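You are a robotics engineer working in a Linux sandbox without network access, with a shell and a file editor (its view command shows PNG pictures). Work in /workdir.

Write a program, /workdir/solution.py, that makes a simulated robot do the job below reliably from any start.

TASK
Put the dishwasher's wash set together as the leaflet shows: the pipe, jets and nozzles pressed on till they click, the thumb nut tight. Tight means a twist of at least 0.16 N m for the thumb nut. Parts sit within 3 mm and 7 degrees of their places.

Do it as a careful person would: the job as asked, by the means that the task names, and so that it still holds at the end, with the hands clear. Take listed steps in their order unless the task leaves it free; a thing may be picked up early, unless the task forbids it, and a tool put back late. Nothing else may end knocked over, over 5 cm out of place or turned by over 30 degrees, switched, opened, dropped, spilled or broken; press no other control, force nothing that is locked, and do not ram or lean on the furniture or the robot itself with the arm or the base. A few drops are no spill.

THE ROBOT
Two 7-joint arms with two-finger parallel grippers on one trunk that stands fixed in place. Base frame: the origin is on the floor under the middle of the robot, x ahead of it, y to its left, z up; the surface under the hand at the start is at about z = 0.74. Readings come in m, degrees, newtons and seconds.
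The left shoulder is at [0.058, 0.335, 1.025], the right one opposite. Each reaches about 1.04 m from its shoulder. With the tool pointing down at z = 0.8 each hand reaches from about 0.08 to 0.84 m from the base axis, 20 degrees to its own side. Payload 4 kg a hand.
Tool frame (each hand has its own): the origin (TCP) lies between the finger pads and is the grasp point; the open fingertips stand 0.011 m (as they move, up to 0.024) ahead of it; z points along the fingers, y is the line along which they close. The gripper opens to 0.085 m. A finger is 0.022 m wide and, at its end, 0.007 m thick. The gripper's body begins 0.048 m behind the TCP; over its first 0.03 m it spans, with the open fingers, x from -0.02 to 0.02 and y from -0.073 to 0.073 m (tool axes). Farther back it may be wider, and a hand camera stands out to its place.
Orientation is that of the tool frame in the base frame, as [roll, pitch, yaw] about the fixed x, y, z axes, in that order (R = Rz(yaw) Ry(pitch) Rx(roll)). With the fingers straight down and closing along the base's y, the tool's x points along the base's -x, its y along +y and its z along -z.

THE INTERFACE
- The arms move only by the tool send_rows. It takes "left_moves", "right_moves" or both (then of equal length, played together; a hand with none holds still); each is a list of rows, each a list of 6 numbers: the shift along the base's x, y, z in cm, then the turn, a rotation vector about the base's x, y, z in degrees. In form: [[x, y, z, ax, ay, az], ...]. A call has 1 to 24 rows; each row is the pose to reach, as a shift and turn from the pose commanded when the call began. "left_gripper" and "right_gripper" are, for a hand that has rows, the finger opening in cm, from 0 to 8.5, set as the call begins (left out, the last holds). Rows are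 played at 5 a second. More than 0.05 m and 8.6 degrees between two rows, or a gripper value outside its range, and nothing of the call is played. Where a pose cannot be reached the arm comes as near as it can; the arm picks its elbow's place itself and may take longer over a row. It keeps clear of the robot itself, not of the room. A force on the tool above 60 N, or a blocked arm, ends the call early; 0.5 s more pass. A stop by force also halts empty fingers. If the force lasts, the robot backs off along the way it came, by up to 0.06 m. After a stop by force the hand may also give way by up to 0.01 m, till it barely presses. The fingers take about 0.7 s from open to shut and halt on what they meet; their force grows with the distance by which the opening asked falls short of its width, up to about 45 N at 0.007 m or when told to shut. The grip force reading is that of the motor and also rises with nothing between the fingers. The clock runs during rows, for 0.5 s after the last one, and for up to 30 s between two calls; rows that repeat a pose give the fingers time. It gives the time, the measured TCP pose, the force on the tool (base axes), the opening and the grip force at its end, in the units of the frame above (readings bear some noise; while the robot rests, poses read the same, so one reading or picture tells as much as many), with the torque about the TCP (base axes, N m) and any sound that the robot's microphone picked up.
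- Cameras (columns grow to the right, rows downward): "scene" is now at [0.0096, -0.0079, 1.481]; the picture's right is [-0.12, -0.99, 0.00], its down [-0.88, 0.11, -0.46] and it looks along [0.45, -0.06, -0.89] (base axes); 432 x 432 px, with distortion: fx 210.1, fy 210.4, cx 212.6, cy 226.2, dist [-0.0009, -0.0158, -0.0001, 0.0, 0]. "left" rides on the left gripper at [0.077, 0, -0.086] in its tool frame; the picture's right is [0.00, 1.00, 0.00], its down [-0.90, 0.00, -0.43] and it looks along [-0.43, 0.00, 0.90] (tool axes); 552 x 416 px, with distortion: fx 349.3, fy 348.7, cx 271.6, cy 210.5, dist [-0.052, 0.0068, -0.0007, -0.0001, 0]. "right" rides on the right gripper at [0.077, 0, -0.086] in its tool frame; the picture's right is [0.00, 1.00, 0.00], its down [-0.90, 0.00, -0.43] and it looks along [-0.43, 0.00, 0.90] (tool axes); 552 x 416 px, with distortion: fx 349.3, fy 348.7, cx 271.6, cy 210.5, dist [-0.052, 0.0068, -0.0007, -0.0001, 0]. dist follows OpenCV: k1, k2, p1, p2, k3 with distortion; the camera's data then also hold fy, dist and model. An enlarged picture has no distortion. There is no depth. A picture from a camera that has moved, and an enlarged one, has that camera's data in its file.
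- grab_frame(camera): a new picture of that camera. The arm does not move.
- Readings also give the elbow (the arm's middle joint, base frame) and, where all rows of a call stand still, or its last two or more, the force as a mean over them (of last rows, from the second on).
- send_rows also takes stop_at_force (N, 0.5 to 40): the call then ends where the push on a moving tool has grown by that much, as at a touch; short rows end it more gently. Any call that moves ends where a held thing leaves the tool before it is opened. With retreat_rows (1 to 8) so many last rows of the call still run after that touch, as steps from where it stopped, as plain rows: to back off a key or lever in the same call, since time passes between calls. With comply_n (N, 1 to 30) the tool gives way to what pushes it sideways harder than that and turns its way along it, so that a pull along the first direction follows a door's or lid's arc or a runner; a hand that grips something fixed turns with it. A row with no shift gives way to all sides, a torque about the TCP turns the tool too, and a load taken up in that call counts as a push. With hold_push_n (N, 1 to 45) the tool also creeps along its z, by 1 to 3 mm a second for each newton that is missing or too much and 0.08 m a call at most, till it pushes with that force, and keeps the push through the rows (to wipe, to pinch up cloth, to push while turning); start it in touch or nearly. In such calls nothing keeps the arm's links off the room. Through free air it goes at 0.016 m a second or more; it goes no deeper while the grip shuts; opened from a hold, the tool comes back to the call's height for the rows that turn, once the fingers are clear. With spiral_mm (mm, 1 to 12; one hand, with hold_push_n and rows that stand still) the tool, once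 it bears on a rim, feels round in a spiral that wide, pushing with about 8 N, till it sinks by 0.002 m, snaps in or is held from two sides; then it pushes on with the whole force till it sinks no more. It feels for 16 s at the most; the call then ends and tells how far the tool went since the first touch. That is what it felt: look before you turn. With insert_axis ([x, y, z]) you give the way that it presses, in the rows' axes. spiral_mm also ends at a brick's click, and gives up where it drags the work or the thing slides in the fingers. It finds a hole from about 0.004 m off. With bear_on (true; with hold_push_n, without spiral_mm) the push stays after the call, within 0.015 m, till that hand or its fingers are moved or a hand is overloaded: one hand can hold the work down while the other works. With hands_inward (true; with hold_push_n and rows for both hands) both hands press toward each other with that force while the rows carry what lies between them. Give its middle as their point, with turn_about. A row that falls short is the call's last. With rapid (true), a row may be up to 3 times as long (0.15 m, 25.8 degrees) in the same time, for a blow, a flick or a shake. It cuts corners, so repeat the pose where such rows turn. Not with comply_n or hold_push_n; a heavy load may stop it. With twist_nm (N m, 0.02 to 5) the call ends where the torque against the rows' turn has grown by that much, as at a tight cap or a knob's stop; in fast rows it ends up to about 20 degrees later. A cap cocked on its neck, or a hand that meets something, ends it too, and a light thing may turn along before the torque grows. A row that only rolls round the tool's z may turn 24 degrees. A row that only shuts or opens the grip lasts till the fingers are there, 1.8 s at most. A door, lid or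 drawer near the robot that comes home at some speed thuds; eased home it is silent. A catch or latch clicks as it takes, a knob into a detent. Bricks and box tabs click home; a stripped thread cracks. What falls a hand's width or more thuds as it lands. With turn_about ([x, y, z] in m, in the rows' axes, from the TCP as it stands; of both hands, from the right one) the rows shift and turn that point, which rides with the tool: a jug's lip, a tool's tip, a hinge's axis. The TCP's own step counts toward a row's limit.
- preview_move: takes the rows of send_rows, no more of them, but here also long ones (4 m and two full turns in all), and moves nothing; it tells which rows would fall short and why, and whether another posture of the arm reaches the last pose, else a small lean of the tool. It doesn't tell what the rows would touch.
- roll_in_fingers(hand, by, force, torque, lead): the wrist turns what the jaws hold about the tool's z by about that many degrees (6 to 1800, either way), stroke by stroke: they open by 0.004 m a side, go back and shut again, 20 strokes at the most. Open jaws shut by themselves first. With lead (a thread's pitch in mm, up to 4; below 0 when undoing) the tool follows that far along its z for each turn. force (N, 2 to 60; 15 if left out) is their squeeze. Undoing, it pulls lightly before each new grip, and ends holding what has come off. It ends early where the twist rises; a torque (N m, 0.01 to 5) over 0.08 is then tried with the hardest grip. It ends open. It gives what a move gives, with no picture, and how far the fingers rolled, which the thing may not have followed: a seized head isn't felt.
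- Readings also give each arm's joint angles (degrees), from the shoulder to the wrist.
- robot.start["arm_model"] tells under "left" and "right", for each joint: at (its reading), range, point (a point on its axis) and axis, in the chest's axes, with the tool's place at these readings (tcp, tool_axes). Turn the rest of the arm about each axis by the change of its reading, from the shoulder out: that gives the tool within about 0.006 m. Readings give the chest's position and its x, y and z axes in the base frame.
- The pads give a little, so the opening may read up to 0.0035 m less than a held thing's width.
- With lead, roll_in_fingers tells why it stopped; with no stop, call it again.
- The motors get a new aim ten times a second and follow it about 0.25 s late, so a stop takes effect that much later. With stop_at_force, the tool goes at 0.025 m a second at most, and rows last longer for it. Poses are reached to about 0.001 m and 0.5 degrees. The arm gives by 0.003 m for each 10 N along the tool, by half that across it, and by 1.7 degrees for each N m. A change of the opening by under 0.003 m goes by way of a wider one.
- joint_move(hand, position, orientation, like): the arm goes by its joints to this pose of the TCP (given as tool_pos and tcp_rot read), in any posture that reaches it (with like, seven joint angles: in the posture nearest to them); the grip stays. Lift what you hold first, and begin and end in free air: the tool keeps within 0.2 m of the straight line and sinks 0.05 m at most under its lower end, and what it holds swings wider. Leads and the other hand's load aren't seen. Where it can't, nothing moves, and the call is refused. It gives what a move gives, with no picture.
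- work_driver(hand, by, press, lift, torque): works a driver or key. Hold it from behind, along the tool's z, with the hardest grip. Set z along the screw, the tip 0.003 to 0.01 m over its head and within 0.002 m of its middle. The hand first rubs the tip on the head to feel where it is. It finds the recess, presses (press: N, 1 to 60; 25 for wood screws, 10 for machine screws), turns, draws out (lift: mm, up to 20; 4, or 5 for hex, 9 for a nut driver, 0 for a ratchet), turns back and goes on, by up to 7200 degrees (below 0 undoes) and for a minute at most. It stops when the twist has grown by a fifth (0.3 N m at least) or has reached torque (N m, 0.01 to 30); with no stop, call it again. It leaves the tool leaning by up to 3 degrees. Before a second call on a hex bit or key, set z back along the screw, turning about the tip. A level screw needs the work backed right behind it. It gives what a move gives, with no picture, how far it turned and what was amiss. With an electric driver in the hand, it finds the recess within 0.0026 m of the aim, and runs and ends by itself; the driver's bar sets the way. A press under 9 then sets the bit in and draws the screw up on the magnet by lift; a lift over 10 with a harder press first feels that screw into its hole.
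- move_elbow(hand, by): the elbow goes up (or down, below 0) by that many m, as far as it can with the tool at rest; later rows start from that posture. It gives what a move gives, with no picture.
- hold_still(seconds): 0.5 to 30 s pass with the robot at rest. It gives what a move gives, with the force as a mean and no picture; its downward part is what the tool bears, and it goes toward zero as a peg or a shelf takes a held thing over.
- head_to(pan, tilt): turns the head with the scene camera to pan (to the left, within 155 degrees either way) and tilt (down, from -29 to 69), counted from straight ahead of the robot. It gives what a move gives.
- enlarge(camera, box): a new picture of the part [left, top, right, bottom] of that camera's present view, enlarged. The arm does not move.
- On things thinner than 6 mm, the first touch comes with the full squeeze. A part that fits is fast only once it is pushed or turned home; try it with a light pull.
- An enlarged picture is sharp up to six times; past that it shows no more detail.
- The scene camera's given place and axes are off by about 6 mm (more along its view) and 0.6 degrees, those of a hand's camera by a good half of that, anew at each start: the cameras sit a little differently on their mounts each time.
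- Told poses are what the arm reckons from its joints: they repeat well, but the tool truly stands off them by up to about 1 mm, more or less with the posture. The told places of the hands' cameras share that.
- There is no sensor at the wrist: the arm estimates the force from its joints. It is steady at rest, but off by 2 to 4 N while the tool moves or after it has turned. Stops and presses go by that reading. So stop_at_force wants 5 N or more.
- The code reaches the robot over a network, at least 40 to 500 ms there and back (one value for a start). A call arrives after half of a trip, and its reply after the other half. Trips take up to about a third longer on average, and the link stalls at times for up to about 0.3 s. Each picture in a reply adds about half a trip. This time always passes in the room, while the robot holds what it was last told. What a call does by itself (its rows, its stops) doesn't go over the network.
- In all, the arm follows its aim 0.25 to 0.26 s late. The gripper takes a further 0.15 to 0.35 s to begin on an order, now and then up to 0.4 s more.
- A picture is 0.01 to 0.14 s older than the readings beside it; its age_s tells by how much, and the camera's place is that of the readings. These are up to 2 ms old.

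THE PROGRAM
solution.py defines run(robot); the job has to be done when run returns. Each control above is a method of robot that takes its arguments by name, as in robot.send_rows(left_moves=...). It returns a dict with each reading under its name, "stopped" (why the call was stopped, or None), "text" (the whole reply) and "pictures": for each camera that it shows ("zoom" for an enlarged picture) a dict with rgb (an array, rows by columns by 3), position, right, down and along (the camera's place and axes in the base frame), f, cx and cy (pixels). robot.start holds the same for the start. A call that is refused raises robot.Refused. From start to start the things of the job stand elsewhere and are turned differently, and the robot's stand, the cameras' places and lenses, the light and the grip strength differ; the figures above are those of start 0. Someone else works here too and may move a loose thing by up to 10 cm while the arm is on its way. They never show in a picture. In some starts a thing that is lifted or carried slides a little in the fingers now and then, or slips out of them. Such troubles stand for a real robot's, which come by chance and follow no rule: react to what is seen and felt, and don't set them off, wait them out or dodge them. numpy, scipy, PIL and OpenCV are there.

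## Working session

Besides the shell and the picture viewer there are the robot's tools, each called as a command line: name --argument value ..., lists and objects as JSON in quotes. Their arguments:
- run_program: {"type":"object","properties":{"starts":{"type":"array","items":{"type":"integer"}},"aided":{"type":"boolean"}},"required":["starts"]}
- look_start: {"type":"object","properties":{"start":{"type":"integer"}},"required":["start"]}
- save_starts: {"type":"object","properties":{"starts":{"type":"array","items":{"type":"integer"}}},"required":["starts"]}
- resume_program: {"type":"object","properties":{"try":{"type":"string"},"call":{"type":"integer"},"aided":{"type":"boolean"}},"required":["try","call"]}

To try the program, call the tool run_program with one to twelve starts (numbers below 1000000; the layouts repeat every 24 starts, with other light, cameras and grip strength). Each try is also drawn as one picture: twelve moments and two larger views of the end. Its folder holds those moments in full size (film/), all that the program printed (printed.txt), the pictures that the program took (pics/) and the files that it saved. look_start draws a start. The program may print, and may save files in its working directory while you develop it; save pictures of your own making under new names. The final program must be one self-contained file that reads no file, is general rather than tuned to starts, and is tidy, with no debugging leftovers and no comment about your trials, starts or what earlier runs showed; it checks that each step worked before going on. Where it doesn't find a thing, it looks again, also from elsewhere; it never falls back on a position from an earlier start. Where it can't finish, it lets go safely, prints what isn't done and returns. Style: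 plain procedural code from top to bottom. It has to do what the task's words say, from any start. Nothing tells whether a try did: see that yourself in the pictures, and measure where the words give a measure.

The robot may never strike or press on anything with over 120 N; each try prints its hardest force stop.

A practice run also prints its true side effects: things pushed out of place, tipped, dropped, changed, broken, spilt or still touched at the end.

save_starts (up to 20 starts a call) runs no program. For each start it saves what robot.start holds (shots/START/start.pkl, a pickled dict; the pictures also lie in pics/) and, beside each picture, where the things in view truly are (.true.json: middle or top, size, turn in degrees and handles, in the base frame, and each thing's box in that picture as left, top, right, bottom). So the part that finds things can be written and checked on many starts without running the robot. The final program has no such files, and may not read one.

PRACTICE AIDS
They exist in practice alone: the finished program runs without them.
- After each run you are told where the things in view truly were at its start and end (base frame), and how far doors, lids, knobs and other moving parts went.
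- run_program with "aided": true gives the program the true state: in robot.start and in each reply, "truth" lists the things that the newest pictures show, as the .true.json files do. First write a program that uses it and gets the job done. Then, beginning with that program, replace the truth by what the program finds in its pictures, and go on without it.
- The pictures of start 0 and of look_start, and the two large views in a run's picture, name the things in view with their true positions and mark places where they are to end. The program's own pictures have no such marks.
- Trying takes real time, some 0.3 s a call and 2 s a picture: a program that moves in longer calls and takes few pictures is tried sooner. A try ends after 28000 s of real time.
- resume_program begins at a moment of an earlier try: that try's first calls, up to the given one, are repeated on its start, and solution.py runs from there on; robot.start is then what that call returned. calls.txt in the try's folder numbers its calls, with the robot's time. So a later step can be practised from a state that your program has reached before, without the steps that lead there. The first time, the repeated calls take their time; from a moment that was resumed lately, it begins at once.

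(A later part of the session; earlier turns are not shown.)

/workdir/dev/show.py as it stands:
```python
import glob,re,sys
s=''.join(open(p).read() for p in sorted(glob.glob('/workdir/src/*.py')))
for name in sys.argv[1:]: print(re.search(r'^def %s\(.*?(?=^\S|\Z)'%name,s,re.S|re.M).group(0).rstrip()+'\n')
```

```bash
cd /workdir && cat src/8_job.py
```

```text
# ---------------------------------------------------------------- the job

def begin(robot):
    world.clear()
    world.update(robot=robot, reading=robot.start, things=[], done=[], setbacks=[], parked=set(), plate_for={},
                 home=None, swing=dict(ARMS), correction={camera: np.zeros(9) for camera in ("scene", *SIDE)})
    world["aim"] = {hand: tool_now(hand) for hand in SIDE}


def make_room(kind):
    """Swing the spray arms away from a part that lies beneath them; tells whether there is one."""
    arms = mounted_arms()
    for thing in of_kind(kind, False):
        spot = moved(np.linalg.inv(on_plate(None, SPINDLE)), middle_of(kind, thing["place"]))
        if arms and np.hypot(*spot[:2]) < 0.22:
            turn_arms({arm: heading(spot) + 90 for arm in arms})
            return True
    return False


def remedies(kind):
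    """Try one thing after another for a part that can't be found or gripped; each yields where to look for it next."""
    near = world["plate"][:3, 3]
    if make_room(kind):
        yield near
    for thing in of_kind(kind, False):
        forget(thing)
        yield thing["place"][:3, 3]
    for direction, way in plate_shifts():
        world["home"] = world["plate"]
        push_plate(direction, way)
        yield near
        if make_room(kind):
            yield near
        put_plate_back()
        if world["home"] is not None:
            break
    yield near


def carry_out(plan, index):
    """Make the planned move. Returns whether the part is now in its seat, and where it last was."""
    hand, load = plan["hand"], take_hold(plan)
    if load is None:
        return False, plan["source"]["place"][:3, 3]
    seated = False
    if plan["purpose"] == "drag":
        drag(plan, load)
    elif plan["purpose"] == "roll":
        roll_over(plan)
    else:
        glide(hand, withdrawn(aim_of(hand), plan["source"], HOVER))
        if plan["purpose"] == "relay":
            set_down(hand, load, plan["target"], plan["put"])
        else:
            seated = put_on(plan, load, index) and leave_seated(plan, load, index)
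    put_back(plan, load)
    if reading(hand, "finger_gap") < load["width"]:
        dbg("DROPPED", plan["kind"], pose_of(tool_now(hand)))  #dbg
        command("hold_still", seconds=2)
    return seated, (tool_now(hand) @ load["hold"])[:3, 3]


def mount(kind, index):
    """Bring a part of this kind into its seat; tells whether it sits there."""
    last, untried = world["plate"][:3, 3] + [0.1, 0, 0], remedies(kind)
    world["setbacks"].clear()
    for _ in range(24):
        if not world["plate_for"] and not survey():
            return False
        if len(of_kind(kind, False)) < world["needed"][kind] and search(kind, index, last):
            return True
        plan = plan_step(kind, index)
        if plan is None:
            world["setbacks"].clear()
            last = next(untried, None)
            if last is None:
                return False
            continue
        dbg("plan", plan["hand"], plan["purpose"], plan["cost"], plan["width"], plan["pick"], plan.get("put"), plan.get("drop"), "aslant" * plan["source"]["aslant"])  #dbg
        seated, last = carry_out(plan, index)
        if seated:
            return True
    return False


def assemble():
    """Do the job in the leaflet's order; returns what isn't done."""
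    if not survey():
        return "nothing is assembled, because the sump plate wasn't found"
    for kind, index in STEPS:
        dbg_state((kind, index))  #dbg
        if mount(kind, index):
            world["done"].append((kind, index))
            note_seated()
        put_plate_back()
        if (kind, index) not in world["done"]:
            return "these parts are not on: " + ", ".join(step[0] for step in STEPS if step not in world["done"])
    dbg_state("tighten")  #dbg
    if not (tighten_nut() or tighten_nut()):
        return "the thumb nut is not tight"
    dbg_state("straighten")  #dbg
    if turn_arms(ARMS) > 7:
        return "the spray arms don't point as the leaflet shows"
    return None if world["home"] is None else "the sump plate is not back where it stood"


def run(robot):
    begin(robot)
    undone = assemble()
    print("Not done: " + undone if undone else "The wash set is assembled.")
    park_both()
    dbg_state("end")  #dbg
```

run_program --starts '[120,121,122,123,124,125,126,127,128,129,130,131]'

```text
start 120: the program ran to its end; ended at 760 s after 380 calls; force stops 0; side effects: none; picture: runs/049_start120/film.png
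truly, at the start (base frame, m): sump plate middle [0.498, -0.111, 0.844], turned -90.0 degrees; filter basket middle [0.679, -0.126, 0.768], turned -176.0 degrees; filter basket middle [0.487, -0.365, 0.768], turned -169.0 degrees; bearing ring middle [0.678, 0.341, 0.745], turned 35.0 degrees; wash arm middle [0.482, 0.127, 0.752], turned 4.0 degrees; spacer middle [0.624, 0.229, 0.752], turned -45.0 degrees; rinse arm middle [0.327, -0.196, 0.75], turned -83.0 degrees; overflow pipe middle [0.568, -0.558, 0.771], turned -72.0 degrees; wash jet middle [0.576, 0.314, 0.748], turned 61.0 degrees; wash jet middle [0.366, 0.289, 0.748], turned -11.0 degrees; wash jet middle [0.635, 0.053, 0.748], turned 53.0 degrees; wash jet middle [0.417, 0.223, 0.748], turned 112.0 degrees; rinse nozzle middle [0.715, -0.289, 0.748], turned 48.0 degrees; rinse nozzle middle [0.549, -0.462, 0.748], turned 30.0 degrees; rinse nozzle middle [0.406, -0.448, 0.748], turned 10.0 degrees; rinse nozzle middle [0.545, -0.306, 0.748], turned 75.0 degrees
truly, at the end (base frame, m): sump plate middle [0.498, -0.111, 0.844], turned -90.0 degrees; filter basket middle [0.457, -0.001, 0.782], turned -90.0 degrees; filter basket middle [0.458, -0.221, 0.782], turned -90.0 degrees; wash arm middle [0.518, -0.111, 0.88], turned 91.0 degrees; spacer middle [0.518, -0.112, 0.904], turned -75.0 degrees; rinse arm middle [0.518, -0.111, 0.926], turned -180.0 degrees; overflow pipe middle [0.44, -0.111, 0.821], turned -27.0 degrees; wash jet middle [0.516, 0.014, 0.893], turned 32.0 degrees; wash jet middle [0.519, -0.236, 0.893], turned -41.0 degrees; wash jet middle [0.517, -0.046, 0.893], turned -7.0 degrees; wash jet middle [0.518, -0.176, 0.893], turned 83.0 degrees; rinse nozzle middle [0.576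, -0.111, 0.939], turned 79.0 degrees; thumb nut middle [0.518, -0.111, 0.943], turned 84.0 degrees
The wash set is assembled.

start 121: the program ran to its end; ended at 831 s after 353 calls; force stops 0; side effects: none; picture: runs/049_start121/film.png
truly, at the start (base frame, m): sump plate middle [0.463, 0.462, 0.844], turned 165.0 degrees; filter basket middle [0.424, 0.727, 0.768], turned 148.0 degrees; filter basket middle [0.427, 0.244, 0.768], turned 135.0 degrees; bearing ring middle [0.549, 0.755, 0.745], turned -40.0 degrees; wash arm middle [0.374, 0.644, 0.752], turned 3.0 degrees; rinse arm middle [0.39, 0.157, 0.75], turned -178.0 degrees; overflow pipe middle [0.493, -0.006, 0.771], turned -8.0 degrees; wash jet middle [0.469, 0.857, 0.748], turned 8.0 degrees; rinse nozzle middle [0.61, 0.291, 0.748], turned -52.0 degrees; rinse nozzle middle [0.602, 0.24, 0.748], turned 122.0 degrees; rinse nozzle middle [0.354, 0.282, 0.748], turned 141.0 degrees; rinse nozzle middle [0.46, -0.096, 0.748], turned -15.0 degrees; thumb nut middle [0.302, 0.021, 0.748], turned 62.0 degrees; leaflet middle [0.769, 0.629, 0.873], turned -89.0 degrees
truly, at the end (base frame, m): sump plate middle [0.463, 0.462, 0.844], turned 165.0 degrees; filter basket middle [0.367, 0.528, 0.782], turned 165.0 degrees; filter basket middle [0.58, 0.472, 0.782], turned 165.0 degrees; wash arm middle [0.459, 0.442, 0.88], turned -15.0 degrees; spacer middle [0.458, 0.442, 0.904], turned 96.0 degrees; rinse arm middle [0.458, 0.443, 0.926], turned -105.0 degrees; overflow pipe middle [0.478, 0.518, 0.821], turned 67.0 degrees; wash jet middle [0.579, 0.409, 0.893], turned -37.0 degrees; wash jet middle [0.521, 0.425, 0.893], turned -121.0 degrees; wash jet middle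 [0.338, 0.475, 0.893], turned 171.0 degrees; wash jet middle [0.396, 0.459, 0.893], turned -111.0 degrees; rinse nozzle middle [0.444, 0.386, 0.939], turned -63.0 degrees; rinse nozzle middle [0.487, 0.551, 0.939], turned 151.0 degrees; rinse nozzle middle [0.473, 0.499, 0.939], turned 138.0 degrees; rinse nozzle middle [0.43, 0.334, 0.939], turned 30.0 degrees; thumb nut middle [0.458, 0.442, 0.943], turned 122.0 degrees
The wash set is assembled.

start 122: the program ran to its end; ended at 778 s after 375 calls; force stops 0; side effects: none; picture: runs/049_start122/film.png
truly, at the start (base frame, m): sump plate middle [0.46, -0.003, 0.844], turned -87.0 degrees; filter basket middle [0.63, 0.434, 0.768], turned 162.0 degrees; filter basket middle [0.653, -0.13, 0.768], turned 136.0 degrees; bearing ring middle [0.413, 0.381, 0.745], turned -108.0 degrees; wash arm middle [0.489, 0.293, 0.752], turned -175.0 degrees; spacer middle [0.689, 0.244, 0.752], turned 84.0 degrees; rinse arm middle [0.525, -0.269, 0.75], turned -1.0 degrees; overflow pipe middle [0.425, -0.498, 0.771], turned -38.0 degrees; wash jet middle [0.608, 0.092, 0.748], turned 81.0 degrees; wash jet middle [0.477, 0.522, 0.748], turned 134.0 degrees; wash jet middle [0.511, 0.231, 0.748], turned -97.0 degrees; wash jet middle [0.341, 0.211, 0.748], turned 0.0 degrees; rinse nozzle middle [0.549, -0.432, 0.748], turned -37.0 degrees; rinse nozzle middle [0.363, -0.316, 0.748], turned 65.0 degrees; rinse nozzle middle [0.599, -0.361, 0.748], turned 159.0 degrees; rinse nozzle middle [0.384, -0.429, 0.748], turned -97.0 degrees
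truly, at the end (base frame, m): sump plate middle [0.46, -0.003, 0.844], turned -87.0 degrees; filter basket middle [0.426, -0.115, 0.782], turned 93.0 degrees; filter basket middle [0.415, 0.104, 0.782], turned -87.0 degrees; wash arm middle [0.48, -0.003, 0.88], turned 93.0 degrees; spacer middle [0.48, -0.002, 0.904], turned 58.0 degrees; rinse arm middle [0.48, -0.002, 0.926], turned 3.0 degrees; overflow pipe middle [0.402, -0.006, 0.821], turned 11.0 degrees; wash jet middle [0.477, 0.062, 0.893], turned 22.0 degrees; wash jet middle [0.487, -0.127, 0.893], turned 62.0 degrees; wash jet middle [0.484, -0.067, 0.893], turned -124.0 degrees; wash jet middle [0.474, 0.122, 0.893], turned 4.0 degrees; rinse nozzle middle [0.538, 0.001, 0.939], turned -167.0 degrees; thumb nut middle [0.48, -0.002, 0.943], turned 129.0 degrees
The wash set is assembled.

start 123: the program ran to its end; ended at 815 s after 436 calls; force stops 0; side effects: none; picture: runs/049_start123/film.png
truly, at the start (base frame, m): sump plate middle [0.698, 0.031, 0.844], turned -88.0 degrees; filter basket middle [0.499, 0.074, 0.768], turned -87.0 degrees; filter basket middle [0.54, -0.317, 0.768], turned -159.0 degrees; bearing ring middle [0.675, 0.452, 0.745], turned -150.0 degrees; wash arm middle [0.635, 0.322, 0.752], turned 6.0 degrees; spacer middle [0.646, 0.549, 0.752], turned 171.0 degrees; rinse arm middle [0.549, -0.186, 0.75], turned 4.0 degrees; overflow pipe middle [0.858, -0.182, 0.771], turned -130.0 degrees; wash jet middle [0.507, 0.444, 0.748], turned -166.0 degrees; wash jet middle [0.393, 0.148, 0.748], turned -124.0 degrees; wash jet middle [0.603, 0.453, 0.748], turned 110.0 degrees; wash jet middle [0.622, 0.231, 0.748], turned 148.0 degrees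; rinse nozzle middle [0.484, -0.079, 0.748], turned -17.0 degrees; rinse nozzle middle [0.365, -0.296, 0.748], turned 152.0 degrees; rinse nozzle middle [0.628, -0.355, 0.748], turned 140.0 degrees; rinse nozzle middle [0.499, -0.388, 0.748], turned 52.0 degrees
truly, at the end (base frame, m): sump plate middle [0.698, 0.031, 0.844], turned -88.0 degrees; filter basket middle [0.654, 0.14, 0.782], turned -87.0 degrees; filter basket middle [0.662, -0.081, 0.782], turned -88.0 degrees; wash arm middle [0.718, 0.032, 0.88], turned -88.0 degrees; rinse arm middle [0.718, 0.032, 0.926], turned 2.0 degrees; overflow pipe middle [0.64, 0.029, 0.821], turned -113.0 degrees; wash jet middle [0.723, -0.093, 0.893], turned -134.0 degrees; wash jet middle [0.721, -0.033, 0.893], turned 178.0 degrees; wash jet middle [0.713, 0.157, 0.893], turned 82.0 degrees; wash jet middle [0.716, 0.097, 0.893], turned -178.0 degrees; rinse nozzle middle [0.66, 0.03, 0.939], turned 2.0 degrees; rinse nozzle middle [0.606, 0.029, 0.939], turned -56.0 degrees; rinse nozzle middle [0.776, 0.034, 0.939], turned 96.0 degrees; rinse nozzle middle [0.83, 0.035, 0.939], turned 83.0 degrees; thumb nut middle [0.718, 0.032, 0.943], turned -173.0 degrees
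The wash set is assembled.

start 124: the program ran to its end; ended at 755 s after 381 calls; force stops 0; side effects: none; picture: runs/049_start124/film.png
truly, at the start (base frame, m): sump plate middle [0.42, -0.054, 0.844], turned -90.0 degrees; filter basket middle [0.618, 0.087, 0.768], turned 39.0 degrees; filter basket middle [0.608, -0.159, 0.768], turned -106.0 degrees; bearing ring middle [0.388, 0.327, 0.745], turned -59.0 degrees; wash arm middle [0.517, 0.305, 0.752], turned -96.0 degrees; spacer middle [0.299, 0.209, 0.752], turned -80.0 degrees; rinse arm middle [0.774, -0.276, 0.75], turned 158.0 degrees; overflow pipe middle [0.406, -0.476, 0.771], turned 27.0 degrees; wash jet middle [0.313, 0.155, 0.748], turned 8.0 degrees; wash jet middle [0.296, 0.322, 0.748], turned -15.0 degrees; wash jet middle [0.435, 0.265, 0.748], turned -55.0 degrees; wash jet middle [0.422, 0.172, 0.748], turned 117.0 degrees; rinse nozzle middle [0.415, -0.354, 0.748], turned 84.0 degrees; rinse nozzle middle [0.291, -0.501, 0.748], turned 54.0 degrees; rinse nozzle middle [0.335, -0.248, 0.748], turned -31.0 degrees; rinse nozzle middle [0.3, -0.3, 0.748], turned 39.0 degrees
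truly, at the end (base frame, m): sump plate middle [0.42, -0.054, 0.844], turned -90.0 degrees; filter basket middle [0.379, 0.056, 0.782], turned -90.0 degrees; filter basket middle [0.38, -0.165, 0.782], turned -90.0 degrees; wash arm middle [0.44, -0.053, 0.88], turned -90.0 degrees; spacer middle [0.44, -0.054, 0.904], turned -110.0 degrees; rinse arm middle [0.439, -0.054, 0.926], turned -180.0 degrees; overflow pipe middle [0.362, -0.054, 0.821], turned 72.0 degrees; wash jet middle [0.44, -0.118, 0.893], turned -38.0 degrees; wash jet middle [0.441, -0.178, 0.893], turned -75.0 degrees; wash jet middle [0.439, 0.072, 0.893], turned -69.0 degrees; wash jet middle [0.439, 0.012, 0.893], turned 118.0 degrees; rinse nozzle middle [0.497, -0.053, 0.939], turned 114.0 degrees; rinse nozzle middle [0.382, -0.054, 0.939], turned 44.0 degrees; rinse nozzle middle [0.328, -0.054, 0.939], turned 55.0 degrees; thumb nut middle [0.44, -0.054, 0.943], turned -132.0 degrees
The wash set is assembled.

start 125: the program ran to its end; ended at 1396 s after 534 calls; force stops 0; side effects: none; picture: runs/049_start125/film.png
truly, at the start (base frame, m): sump plate middle [0.455, -0.106, 0.844], turned 80.0 degrees; filter basket middle [0.668, 0.022, 0.768], turned 132.0 degrees; filter basket middle [0.834, -0.232, 0.768], turned 153.0 degrees; bearing ring middle [0.583, 0.252, 0.745], turned -94.0 degrees; wash arm middle [0.509, 0.147, 0.752], turned 0.0 degrees; spacer middle [0.743, 0.191, 0.752], turned 39.0 degrees; rinse arm middle [0.477, -0.343, 0.75], turned -8.0 degrees; overflow pipe middle [0.393, -0.572, 0.771], turned 56.0 degrees; wash jet middle [0.679, 0.273, 0.748], turned -45.0 degrees; wash jet middle [0.465, 0.243, 0.748], turned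 -25.0 degrees; wash jet middle [0.399, 0.264, 0.748], turned 147.0 degrees; wash jet middle [0.444, 0.307, 0.748], turned -139.0 degrees; rinse nozzle middle [0.484, -0.425, 0.748], turned 84.0 degrees; rinse nozzle middle [0.46, -0.56, 0.748], turned -122.0 degrees; rinse nozzle middle [0.659, -0.232, 0.748], turned -155.0 degrees; rinse nozzle middle [0.319, -0.414, 0.748], turned -161.0 degrees
truly, at the end (base frame, m): sump plate middle [0.455, -0.106, 0.844], turned 80.0 degrees; filter basket middle [0.475, -0.221, 0.782], turned 81.0 degrees; filter basket middle [0.513, -0.005, 0.782], turned 80.0 degrees; wash arm middle [0.435, -0.102, 0.88], turned -100.0 degrees; spacer middle [0.435, -0.102, 0.904], turned -1.0 degrees; rinse arm middle [0.435, -0.102, 0.926], turned -9.0 degrees; overflow pipe middle [0.512, -0.116, 0.821], turned 107.0 degrees; wash jet middle [0.457, 0.021, 0.893], turned -86.0 degrees; wash jet middle [0.424, -0.166, 0.893], turned -67.0 degrees; wash jet middle [0.446, -0.038, 0.893], turned 122.0 degrees; wash jet middle [0.413, -0.225, 0.893], turned 165.0 degrees; rinse nozzle middle [0.546, -0.12, 0.938], turned 118.0 degrees; rinse nozzle middle [0.325, -0.085, 0.938], turned -57.0 degrees; rinse nozzle middle [0.493, -0.111, 0.939], turned -131.0 degrees; rinse nozzle middle [0.378, -0.093, 0.939], turned -125.0 degrees; thumb nut middle [0.435, -0.102, 0.943], turned -153.0 degrees
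Not done: the thumb nut is not tight

start 126: the program ran to its end; ended at 805 s after 407 calls; force stops 0; side effects: none; picture: runs/049_start126/film.png
truly, at the start (base frame, m): sump plate middle [0.588, -0.107, 0.844], turned -90.0 degrees; filter basket middle [0.667, 0.3, 0.768], turned 56.0 degrees; filter basket middle [0.727, -0.551, 0.768], turned -113.0 degrees; bearing ring middle [0.619, 0.402, 0.745], turned 50.0 degrees; wash arm middle [0.716, 0.124, 0.752], turned -10.0 degrees; spacer middle [0.466, 0.205, 0.752], turned -172.0 degrees; rinse arm middle [0.548, -0.32, 0.75], turned -178.0 degrees; overflow pipe middle [0.669, -0.429, 0.771], turned 40.0 degrees; wash jet middle [0.83, 0.291, 0.748], turned -172.0 degrees; wash jet middle [0.797, 0.346, 0.748], turned -90.0 degrees; wash jet middle [0.824, 0.218, 0.748], turned -137.0 degrees; wash jet middle [0.74, 0.211, 0.748], turned -127.0 degrees; rinse nozzle middle [0.757, -0.215, 0.748], turned -146.0 degrees; rinse nozzle middle [0.424, -0.037, 0.748], turned -109.0 degrees; rinse nozzle middle [0.587, -0.377, 0.748], turned -116.0 degrees; rinse nozzle middle [0.744, -0.328, 0.748], turned 46.0 degrees
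truly, at the end (base frame, m): sump plate middle [0.588, -0.107, 0.844], turned -90.0 degrees; filter basket middle [0.548, 0.002, 0.782], turned -90.0 degrees; filter basket middle [0.549, -0.217, 0.782], turned -90.0 degrees; wash arm middle [0.608, -0.107, 0.88], turned -90.0 degrees; spacer middle [0.608, -0.107, 0.904], turned 158.0 degrees; rinse arm middle [0.608, -0.107, 0.926], turned 0.0 degrees; overflow pipe middle [0.53, -0.108, 0.821], turned 86.0 degrees; wash jet middle [0.608, 0.018, 0.893], turned 106.0 degrees; wash jet middle [0.609, -0.232, 0.893], turned -104.0 degrees; wash jet middle [0.609, -0.172, 0.893], turned 178.0 degrees; wash jet middle [0.608, -0.042, 0.893], turned 117.0 degrees; rinse nozzle middle [0.667, -0.107, 0.939], turned -134.0 degrees; thumb nut middle [0.608, -0.107, 0.943], turned -83.0 degrees
The wash set is assembled.

start 127: the program ran to its end; ended at 670 s after 354 calls; force stops 0; side effects: none; picture: runs/049_start127/film.png
truly, at the start (base frame, m): sump plate middle [0.441, -0.019, 0.844], turned -90.0 degrees; filter basket middle [0.593, 0.422, 0.768], turned -96.0 degrees; filter basket middle [0.409, -0.407, 0.768], turned 109.0 degrees; bearing ring middle [0.458, 0.489, 0.745], turned -140.0 degrees; wash arm middle [0.62, 0.236, 0.752], turned 9.0 degrees; spacer middle [0.739, 0.06, 0.752], turned 149.0 degrees; rinse arm middle [0.702, -0.318, 0.75], turned -71.0 degrees; overflow pipe middle [0.576, -0.515, 0.771], turned 83.0 degrees; wash jet middle [0.396, 0.289, 0.748], turned 33.0 degrees; wash jet middle [0.689, 0.013, 0.748], turned 89.0 degrees; wash jet middle [0.33, 0.212, 0.748], turned 144.0 degrees; wash jet middle [0.609, 0.062, 0.748], turned -84.0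 degrees; rinse nozzle middle [0.49, -0.292, 0.748], turned -17.0 degrees; rinse nozzle middle [0.589, -0.259, 0.748], turned 155.0 degrees; rinse nozzle middle [0.553, -0.376, 0.748], turned 27.0 degrees; rinse nozzle middle [0.666, -0.138, 0.748], turned -79.0 degrees
truly, at the end (base frame, m): sump plate middle [0.441, -0.019, 0.844], turned -90.0 degrees; filter basket middle [0.402, 0.091, 0.782], turned 89.0 degrees; filter basket middle [0.399, -0.129, 0.782], turned -90.0 degrees; wash arm middle [0.461, -0.019, 0.88], turned -90.0 degrees; spacer middle [0.461, -0.019, 0.904], turned 135.0 degrees; rinse arm middle [0.461, -0.019, 0.926], turned 0.0 degrees; overflow pipe middle [0.383, -0.019, 0.821], turned 128.0 degrees; wash jet middle [0.46, -0.144, 0.893], turned -12.0 degrees; wash jet middle [0.46, -0.084, 0.893], turned 60.0 degrees; wash jet middle [0.462, 0.106, 0.893], turned 128.0 degrees; wash jet middle [0.461, 0.046, 0.893], turned -99.0 degrees; rinse nozzle middle [0.519, -0.019, 0.939], turned -64.0 degrees; thumb nut middle [0.461, -0.019, 0.943], turned 145.0 degrees
The wash set is assembled.

start 128: the program ran to its end; ended at 857 s after 419 calls; force stops 0; side effects: none; picture: runs/049_start128/film.png
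truly, at the start (base frame, m): sump plate middle [0.54, 0.16, 0.844], turned -90.0 degrees; filter basket middle [0.618, 0.455, 0.768], turned 105.0 degrees; filter basket middle [0.748, 0.152, 0.768], turned 75.0 degrees; bearing ring middle [0.675, 0.267, 0.745], turned -67.0 degrees; wash arm middle [0.393, 0.468, 0.752], turned 89.0 degrees; spacer middle [0.536, 0.462, 0.752], turned 141.0 degrees; rinse arm middle [0.612, -0.061, 0.75], turned -8.0 degrees; overflow pipe middle [0.43, -0.077, 0.771], turned 152.0 degrees; wash jet middle [0.587, 0.625, 0.748], turned 128.0 degrees; wash jet middle [0.68, 0.147, 0.748], turned 104.0 degrees; wash jet middle [0.564, 0.359, 0.748], turned -109.0 degrees; wash jet middle [0.677, 0.377, 0.748], turned -1.0 degrees; rinse nozzle middle [0.779, 0.086, 0.748], turned 94.0 degrees; rinse nozzle middle [0.483, -0.328, 0.748], turned -161.0 degrees; rinse nozzle middle [0.399, -0.269, 0.748], turned -67.0 degrees; rinse nozzle middle [0.822, -0.146, 0.748], turned -25.0 degrees
truly, at the end (base frame, m): sump plate middle [0.54, 0.16, 0.844], turned -90.0 degrees; filter basket middle [0.5, 0.269, 0.782], turned 90.0 degrees; filter basket middle [0.5, 0.05, 0.782], turned 90.0 degrees; wash arm middle [0.56, 0.16, 0.88], turned 90.0 degrees; spacer middle [0.56, 0.16, 0.904], turned 108.0 degrees; rinse arm middle [0.56, 0.159, 0.926], turned 0.0 degrees; overflow pipe middle [0.482, 0.16, 0.821], turned -148.0 degrees; wash jet middle [0.56, 0.035, 0.893], turned 83.0 degrees; wash jet middle [0.56, 0.095, 0.893], turned 44.0 degrees; wash jet middle [0.56, 0.225, 0.893], turned -124.0 degrees; wash jet middle [0.56, 0.285, 0.892], turned -17.0 degrees; rinse nozzle middle [0.502, 0.16, 0.939], turned 68.0 degrees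; rinse nozzle middle [0.448, 0.16, 0.938], turned -86.0 degrees; rinse nozzle middle [0.618, 0.159, 0.939], turned -51.0 degrees; rinse nozzle middle [0.672, 0.159, 0.939], turned 159.0 degrees; thumb nut middle [0.56, 0.16, 0.943], turned 105.0 degrees
The wash set is assembled.

start 129: the program ran to its end; ended at 767 s after 364 calls; force stops 0; side effects: none; picture: runs/049_start129/film.png
truly, at the start (base frame, m): sump plate middle [0.568, 0.029, 0.844], turned -89.0 degrees; filter basket middle [0.776, 0.348, 0.768], turned -174.0 degrees; filter basket middle [0.858, -0.355, 0.768], turned 68.0 degrees; bearing ring middle [0.745, 0.175, 0.745], turned 165.0 degrees; wash arm middle [0.6, 0.24, 0.752], turned 0.0 degrees; spacer middle [0.66, 0.316, 0.752], turned 48.0 degrees; rinse arm middle [0.722, -0.061, 0.75], turned -96.0 degrees; overflow pipe middle [0.605, -0.18, 0.771], turned 158.0 degrees; wash jet middle [0.501, 0.338, 0.748], turned 175.0 degrees; wash jet middle [0.471, 0.292, 0.748], turned -10.0 degrees; wash jet middle [0.563, 0.322, 0.748], turned -31.0 degrees; wash jet middle [0.427, 0.152, 0.748], turned 179.0 degrees; rinse nozzle middle [0.541, -0.202, 0.748], turned -21.0 degrees; rinse nozzle middle [0.443, -0.091, 0.748], turned 33.0 degrees; rinse nozzle middle [0.515, -0.247, 0.748], turned -46.0 degrees; rinse nozzle middle [0.543, -0.33, 0.748], turned -70.0 degrees
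truly, at the end (base frame, m): sump plate middle [0.568, 0.029, 0.844], turned -89.0 degrees; filter basket middle [0.525, 0.138, 0.782], turned 91.0 degrees; filter basket middle [0.53, -0.082, 0.782], turned 90.0 degrees; wash arm middle [0.588, 0.029, 0.88], turned -88.0 degrees; spacer middle [0.588, 0.029, 0.904], turned 19.0 degrees; rinse arm middle [0.589, 0.029, 0.926], turned -179.0 degrees; overflow pipe middle [0.51, 0.027, 0.821], turned -155.0 degrees; wash jet middle [0.592, -0.096, 0.893], turned 56.0 degrees; wash jet middle [0.59, -0.036, 0.893], turned -7.0 degrees; wash jet middle [0.585, 0.154, 0.893], turned -46.0 degrees; wash jet middle [0.586, 0.094, 0.893], turned -121.0 degrees; rinse nozzle middle [0.647, 0.03, 0.939], turned -97.0 degrees; rinse nozzle middle [0.531, 0.027, 0.939], turned 38.0 degrees; rinse nozzle middle [0.477, 0.026, 0.939], turned -29.0 degrees; thumb nut middle [0.588, 0.029, 0.943], turned 69.0 degrees
The wash set is assembled.

start 130: the program ran to its end; ended at 1231 s after 529 calls; force stops 0; side effects: none; picture: runs/049_start130/film.png
truly, at the start (base frame, m): sump plate middle [0.485, -0.452, 0.844], turned 49.0 degrees; filter basket middle [0.641, -0.539, 0.768], turned 38.0 degrees; filter basket middle [0.126, -0.861, 0.768], turned -74.0 degrees; bearing ring middle [0.851, -0.28, 0.745], turned -53.0 degrees; wash arm middle [0.669, -0.315, 0.752], turned -40.0 degrees; spacer middle [0.949, -0.266, 0.752], turned -40.0 degrees; rinse arm middle [0.449, -0.7, 0.75], turned -136.0 degrees; overflow pipe middle [0.242, -0.646, 0.771], turned 16.0 degrees; wash jet middle [0.823, -0.101, 0.748], turned -90.0 degrees; wash jet middle [0.686, -0.196, 0.748], turned -130.0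 degrees; wash jet middle [0.656, -0.124, 0.748], turned 113.0 degrees; rinse nozzle middle [0.368, -0.653, 0.748], turned -121.0 degrees; rinse nozzle middle [0.473, -0.739, 0.748], turned -90.0 degrees; rinse nozzle middle [0.32, -0.433, 0.748], turned 139.0 degrees; thumb nut middle [0.314, -0.605, 0.748], turned -30.0 degrees; leaflet middle [0.765, -0.651, 0.873], turned -138.0 degrees
truly, at the end (base frame, m): sump plate middle [0.477, -0.447, 0.844], turned 48.0 degrees; filter basket middle [0.434, -0.555, 0.782], turned 48.0 degrees; filter basket middle [0.58, -0.39, 0.782], turned 50.0 degrees; bearing ring middle [0.462, -0.434, 0.863], turned -131.0 degrees; wash arm middle [0.463, -0.433, 0.88], turned 48.0 degrees; spacer middle [0.463, -0.433, 0.904], turned 7.0 degrees; rinse arm middle [0.462, -0.433, 0.926], turned 139.0 degrees; wash jet middle [0.546, -0.34, 0.893], turned -71.0 degrees; wash jet middle [0.506, -0.385, 0.893], turned -157.0 degrees; wash jet middle [0.38, -0.526, 0.893], turned 64.0 degrees; wash jet middle [0.42, -0.482, 0.893], turned -98.0 degrees; rinse nozzle middle [0.419, -0.395, 0.939], turned -42.0 degrees; rinse nozzle middle [0.546, -0.508, 0.939], turned -70.0 degrees; rinse nozzle middle [0.506, -0.472, 0.939], turned 113.0 degrees; thumb nut middle [0.462, -0.433, 0.943], turned 11.0 degrees
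The wash set is assembled.

start 131: the program ran to its end; ended at 786 s after 377 calls; force stops 0; side effects: none; picture: runs/049_start131/film.png
truly, at the start (base frame, m): sump plate middle [0.591, 0.398, 0.844], turned 159.0 degrees; filter basket middle [0.634, 0.801, 0.768], turned 43.0 degrees; filter basket middle [0.77, 0.021, 0.768], turned 150.0 degrees; bearing ring middle [0.491, 0.85, 0.745], turned -177.0 degrees; wash arm middle [0.523, 0.6, 0.752], turned -4.0 degrees; spacer middle [0.479, 0.734, 0.752], turned 135.0 degrees; rinse arm middle [0.522, 0.089, 0.75], turned -11.0 degrees; overflow pipe middle [0.665, -0.116, 0.771], turned 61.0 degrees; wash jet middle [0.411, 0.763, 0.748], turned 152.0 degrees; wash jet middle [0.39, 0.693, 0.748], turned 50.0 degrees; wash jet middle [0.646, 0.727, 0.748], turned -74.0 degrees; wash jet middle [0.75, 0.657, 0.748], turned -62.0 degrees; rinse nozzle middle [0.721, 0.22, 0.748], turned -140.0 degrees; rinse nozzle middle [0.427, 0.013, 0.748], turned 72.0 degrees; rinse nozzle middle [0.629, 0.19, 0.748], turned -80.0 degrees; rinse nozzle middle [0.604, -0.047, 0.748], turned 147.0 degrees
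truly, at the end (base frame, m): sump plate middle [0.591, 0.398, 0.844], turned 159.0 degrees; filter basket middle [0.503, 0.475, 0.782], turned -21.0 degrees; filter basket middle [0.708, 0.396, 0.782], turned 159.0 degrees; wash arm middle [0.584, 0.379, 0.88], turned -21.0 degrees; spacer middle [0.584, 0.38, 0.904], turned 97.0 degrees; rinse arm middle [0.584, 0.379, 0.926], turned 69.0 degrees; overflow pipe middle [0.612, 0.452, 0.821], turned 41.0 degrees; wash jet middle [0.468, 0.425, 0.893], turned 100.0 degrees; wash jet middle [0.524, 0.403, 0.893], turned 13.0 degrees; wash jet middle [0.701, 0.334, 0.893], turned -110.0 degrees; wash jet middle [0.645, 0.356, 0.893], turned -98.0 degrees; rinse nozzle middle [0.605, 0.433, 0.939], turned -161.0 degrees; rinse nozzle middle [0.625, 0.483, 0.939], turned 126.0 degrees; rinse nozzle middle [0.563, 0.325, 0.939], turned -72.0 degrees; rinse nozzle middle [0.543, 0.275, 0.939], turned 171.0 degrees; thumb nut middle [0.584, 0.379, 0.943], turned 61.0 degrees
The wash set is assembled.
```

```bash
cd /workdir && python dev/events.py 049; python dev/show.py tighten_nut; tail -40 runs/049_start125/log.txt | cut -c1-400; tail -30 runs/049_start125/calls.txt | cut -c1-400
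```

```text
start120 noz3:missx2 tign:2/-7
start121 spa0:search noz2:miss tign:2/-7
start122 noz2:missx2 tign:2/-6.93
start123 noz3:unseen@243 tign:2/-6.39
start124 jet1:empty jet1:search tign:2/-6.52
start125 noz2:missx2 tign:0/-6.96 tign:1/-6.88
start126 jet0:SLIP@105 jet0:drop@105 jet0:search jet2:SLIP@143 jet2:drop@143 jet2:search noz2:miss tign:2/-7
start127 tign:2/-7
start128 spa0:empty spa0:search noz0:miss noz1:SLIP@229 noz1:drop@229 noz1:search noz1:unseen@233 noz1:unseen@238 noz1:insp noz3:relay tign:2/-7
start129 was0:drag noz2:miss noz3:miss tign:2/-6.99
start130 bas0:search bas1:search noz3:miss noz3:nostud noz3:unseen@422 tign:2/-7
start131 rin0:SLIP@78 rin0:drop@78 rin0:search rin0:spiral tign:2/-7
def tighten_nut():
    """Screw the nut down stroke by stroke; tells whether it is all the way down and tight."""
    plan = plan_strokes()
    dbg("strokes", *(plan or {}).values())  #dbg
    if plan is None:
        return False
    hand, first, sweep = plan["hand"], plan["first"], plan["sweep"]
    width, lead = PARTS["nut"]["grip"][0] * MM, sweep / 360 * NUT_PITCH
    bring_in(hand)
    if not travel(hand, raised(first, 0.04), width + FINGER_PLAY):
        return False
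    height, firm_strokes = 0.0, 0
    for _ in range(int(2 * NUT_TRAVEL / lead)):
        if not grip_at(hand, raised(first, height), width):
            break
        firm = turn_nut(hand, first, sweep)
        set_gap(hand, width + FINGER_PLAY)
        offset = measure_seated(hand, "nut", 0)
        height = max(height - lead if offset is None else offset[2, 3], -NUT_TRAVEL)
        firm_strokes = firm_strokes + firm if firm or height < 0.001 - NUT_TRAVEL else 0
        if firm_strokes == 2:
            break
        swing_hand(hand, sweep - stroke_left(hand, first, sweep))
        trim_aim(hand)
    dbg("NUT", firm_strokes, height * 1000)  #dbg
    let_go(hand, width, 0.04)
    return firm_strokes == 2 and height < 0.0025 - NUT_TRAVEL

477 1233 gripped (-0.164 0.456 0.0164) 28.8 (-1 1.9 -1.6)
478 1240    >  {'twist_nm': 0.35} [435.2 -102.5 961.3 y-15 t0] F (0.5 0.3 -0.4) T (-0.27 0.49 -0.38) gap 28.8
480 1242 seated nut <0.2 0.2 -7.1 y-0.0 t0.0> 0.924
482 1250    >  {'stop_at_force': 12} [435.2 -103.0 963.0 y165 t-0] F (-1.2 -0.5 -0.9) T (0.13 -0.13 -0.12) gap 40.8
483 1252 gripped (0.0364 0.0556 0.341) 28.8 (-0.4 0.4 -0.2)
484 1259    >  {'twist_nm': 0.35} [435.5 -102.7 961.5 y-15 t0] F (-0.1 2.2 1.7) T (-0.58 0.48 -0.28) gap 28.8
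486 1261 seated nut <0.0 -0.0 -7.3 y-0.0 t0.0> 0.917
488 1269    >  {'stop_at_force': 12} [434.9 -102.7 962.8 y165 t-0] F (-1.6 -1.9 -1.2) T (0.36 -0.13 0.02) gap 41.3
489 1271 gripped (0.0364 0.156 -0.159) 28.8 (-1.1 -0.3 -1.6)
490 1277    >  {'twist_nm': 0.35} [435.3 -102.6 962.1 y-14 t0] F (-0.4 1.6 0.4) T (-0.41 0.15 -0.43) gap 28.8
492 1279 seated nut <0.1 0.3 -7.1 y-0.0 t0.0> 0.924
494 1287    >  {'stop_at_force': 12} [434.7 -102.9 963.0 y165 t-0] F (2.1 0.1 0.7) T (0.01 0.26 -0.03) gap 41.3
495 1289 gripped (-0.164 0.256 0.141) 28.8 (2 0.8 2.2)
496 1295    >  {'twist_nm': 0.35} [435.0 -102.5 961.1 y-14 t0] F (-0.6 2.9 -1.2) T (-0.52 0.32 -0.24) gap 28.8
498 1297 seated nut <0.1 0.2 -6.9 y-0.0 t0.0> 0.924
500 1305    >  {'stop_at_force': 12} [435.2 -102.7 963.2 y165 t-0] F (-0.5 1.3 -1.1) T (-0.28 -0.15 -0.02) gap 40.8
501 1306 gripped (0.0364 0.256 0.113) 28.8 (-0.5 1.2 -1.4)
502 1313    >  {'twist_nm': 0.35} [434.9 -102.4 962.0 y-14 t0] F (-2.8 2 0.2) T (-0.35 0.04 -0.24) gap 28.8
504 1315 seated nut <0.3 0.1 -7.1 y-0.0 t0.0> 0.947
506 1323    >  {'stop_at_force': 12} [435.0 -102.1 963.0 y165 t-0] F (-1.3 -0.7 -0.9) T (0.11 -0.21 0.06) gap 41.3
507 1325 gripped (0.0364 0.0556 0.841) 28.8 (0.5 -1.8 0.7)
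508 1327    >  {'twist_nm': 0.35} [434.9 -102.3 963.2 y137 t0] F (0.5 1.3 0.6) T (-0.19 0.16 0.03) gap 27.1 stopped in row 6 (right hand): the torque grew by the amount asked; the commanded pose is now the measured one
509 1329    >  {'twist_nm': 0.35} [434.8 -102.2 963.2 y137 t0] F (-2.1 -1.6 0.8) T (0.31 -0.25 0.21) gap 27.1 stopped in row 3 (right hand): the torque grew by the amount asked; the commanded pose is now the measured one
510 1330    >  {'twist_nm': 0.35} [434.7 -102.1 963.2 y135 t0] F (0.9 0.5 -1.1) T (0 0.04 0.12) gap 27.6 stopped in row 3 (right hand): the torque grew by the amount asked; the commanded pose is now the measured one
512 1332 seated nut <-0.1 -0.4 -6.9 y-0.0 t0.0> 0.955
514 1336    >  {'stop_at_force': 12} [435.3 -102.6 963.1 y165 t0] F (-1.4 -0.6 -0.5) T (-0.01 -0.14 0.04) gap 40.8
515 1338 gripped (0.336 0.156 0.373) 28.8 (-1.6 -0.4 -0.6)
516 1344    >  {'twist_nm': 0.35} [435.1 -102.6 961.1 y-15 t0] F (-0.1 2.4 -0.7) T (-0.42 0.18 -0.31) gap 28.8
518 1346 seated nut <0.0 0.3 -6.5 y-0.0 t0.0> 0.932
520 1354    >  {'stop_at_force': 12} [435.0 -102.8 963.8 y165 t0] F (-0.1 -0.1 -2.4) T (-0.07 -0.05 -0.04) gap 40.8
521 1356 gripped (0.136 -0.0444 0.488) 28.8 (0.2 -0.3 -2.6)
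522 1362    >  {'twist_nm': 0.35} [435.3 -102.5 962.4 y-14 t-0] F (-1.4 1.8 1.3) T (-0.43 0.27 -0.36) gap 28.8
524 1364 seated nut <0.2 -0.0 -7.0 y-0.0 t0.0> 0.939
526 1372    >  {'stop_at_force': 12} [434.9 -103.0 963.2 y165 t-0] F (0.6 -1.9 -0.1) T (0.33 0.07 0.03) gap 41.3
527 1373 gripped (0.0364 0.0556 0.241) 28.8 (0.9 -1.5 -0.3)
528 1380    >  {'twist_nm': 0.35} [434.9 -102.5 961.1 y-14 t0] F (-1.2 1.9 -0.2) T (-0.51 0.09 -0.44) gap 28.8
530 1381 seated nut <0.3 0.2 -6.9 y-0.0 t0.0> 0.939
531 1388 NUT 1 -6.88
533 1391 route right 15 cost 15.3 room 30 strain 0.107 z 1.02 to [305.0 -610.5 1030.0 y52 t0]
534 1396 ===== end
505 1321.3 s send_rows
506 1322.7 s send_rows
507 1324.6 s send_rows
508 1327.0 s send_rows
509 1328.7 s send_rows
510 1330.4 s send_rows
511 1332.1 s send_rows
512 1332.7 s enlarge
513 1334.8 s send_rows
514 1336.2 s send_rows
515 1337.9 s send_rows
516 1344.5 s send_rows
517 1346.2 s send_rows
518 1346.7 s enlarge
519 1352.9 s send_rows
520 1354.3 s send_rows
521 1355.9 s send_rows
522 1362.2 s send_rows
523 1363.8 s send_rows
524 1364.3 s enlarge
525 1370.5 s send_rows
526 1371.8 s send_rows
527 1373.4 s send_rows
528 1379.6 s send_rows
529 1381.2 s send_rows
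530 1381.7 s enlarge
531 1388.0 s send_rows
532 1389.2 s send_rows
533 1390.8 s send_rows
534 1395.6 s send_rows
```

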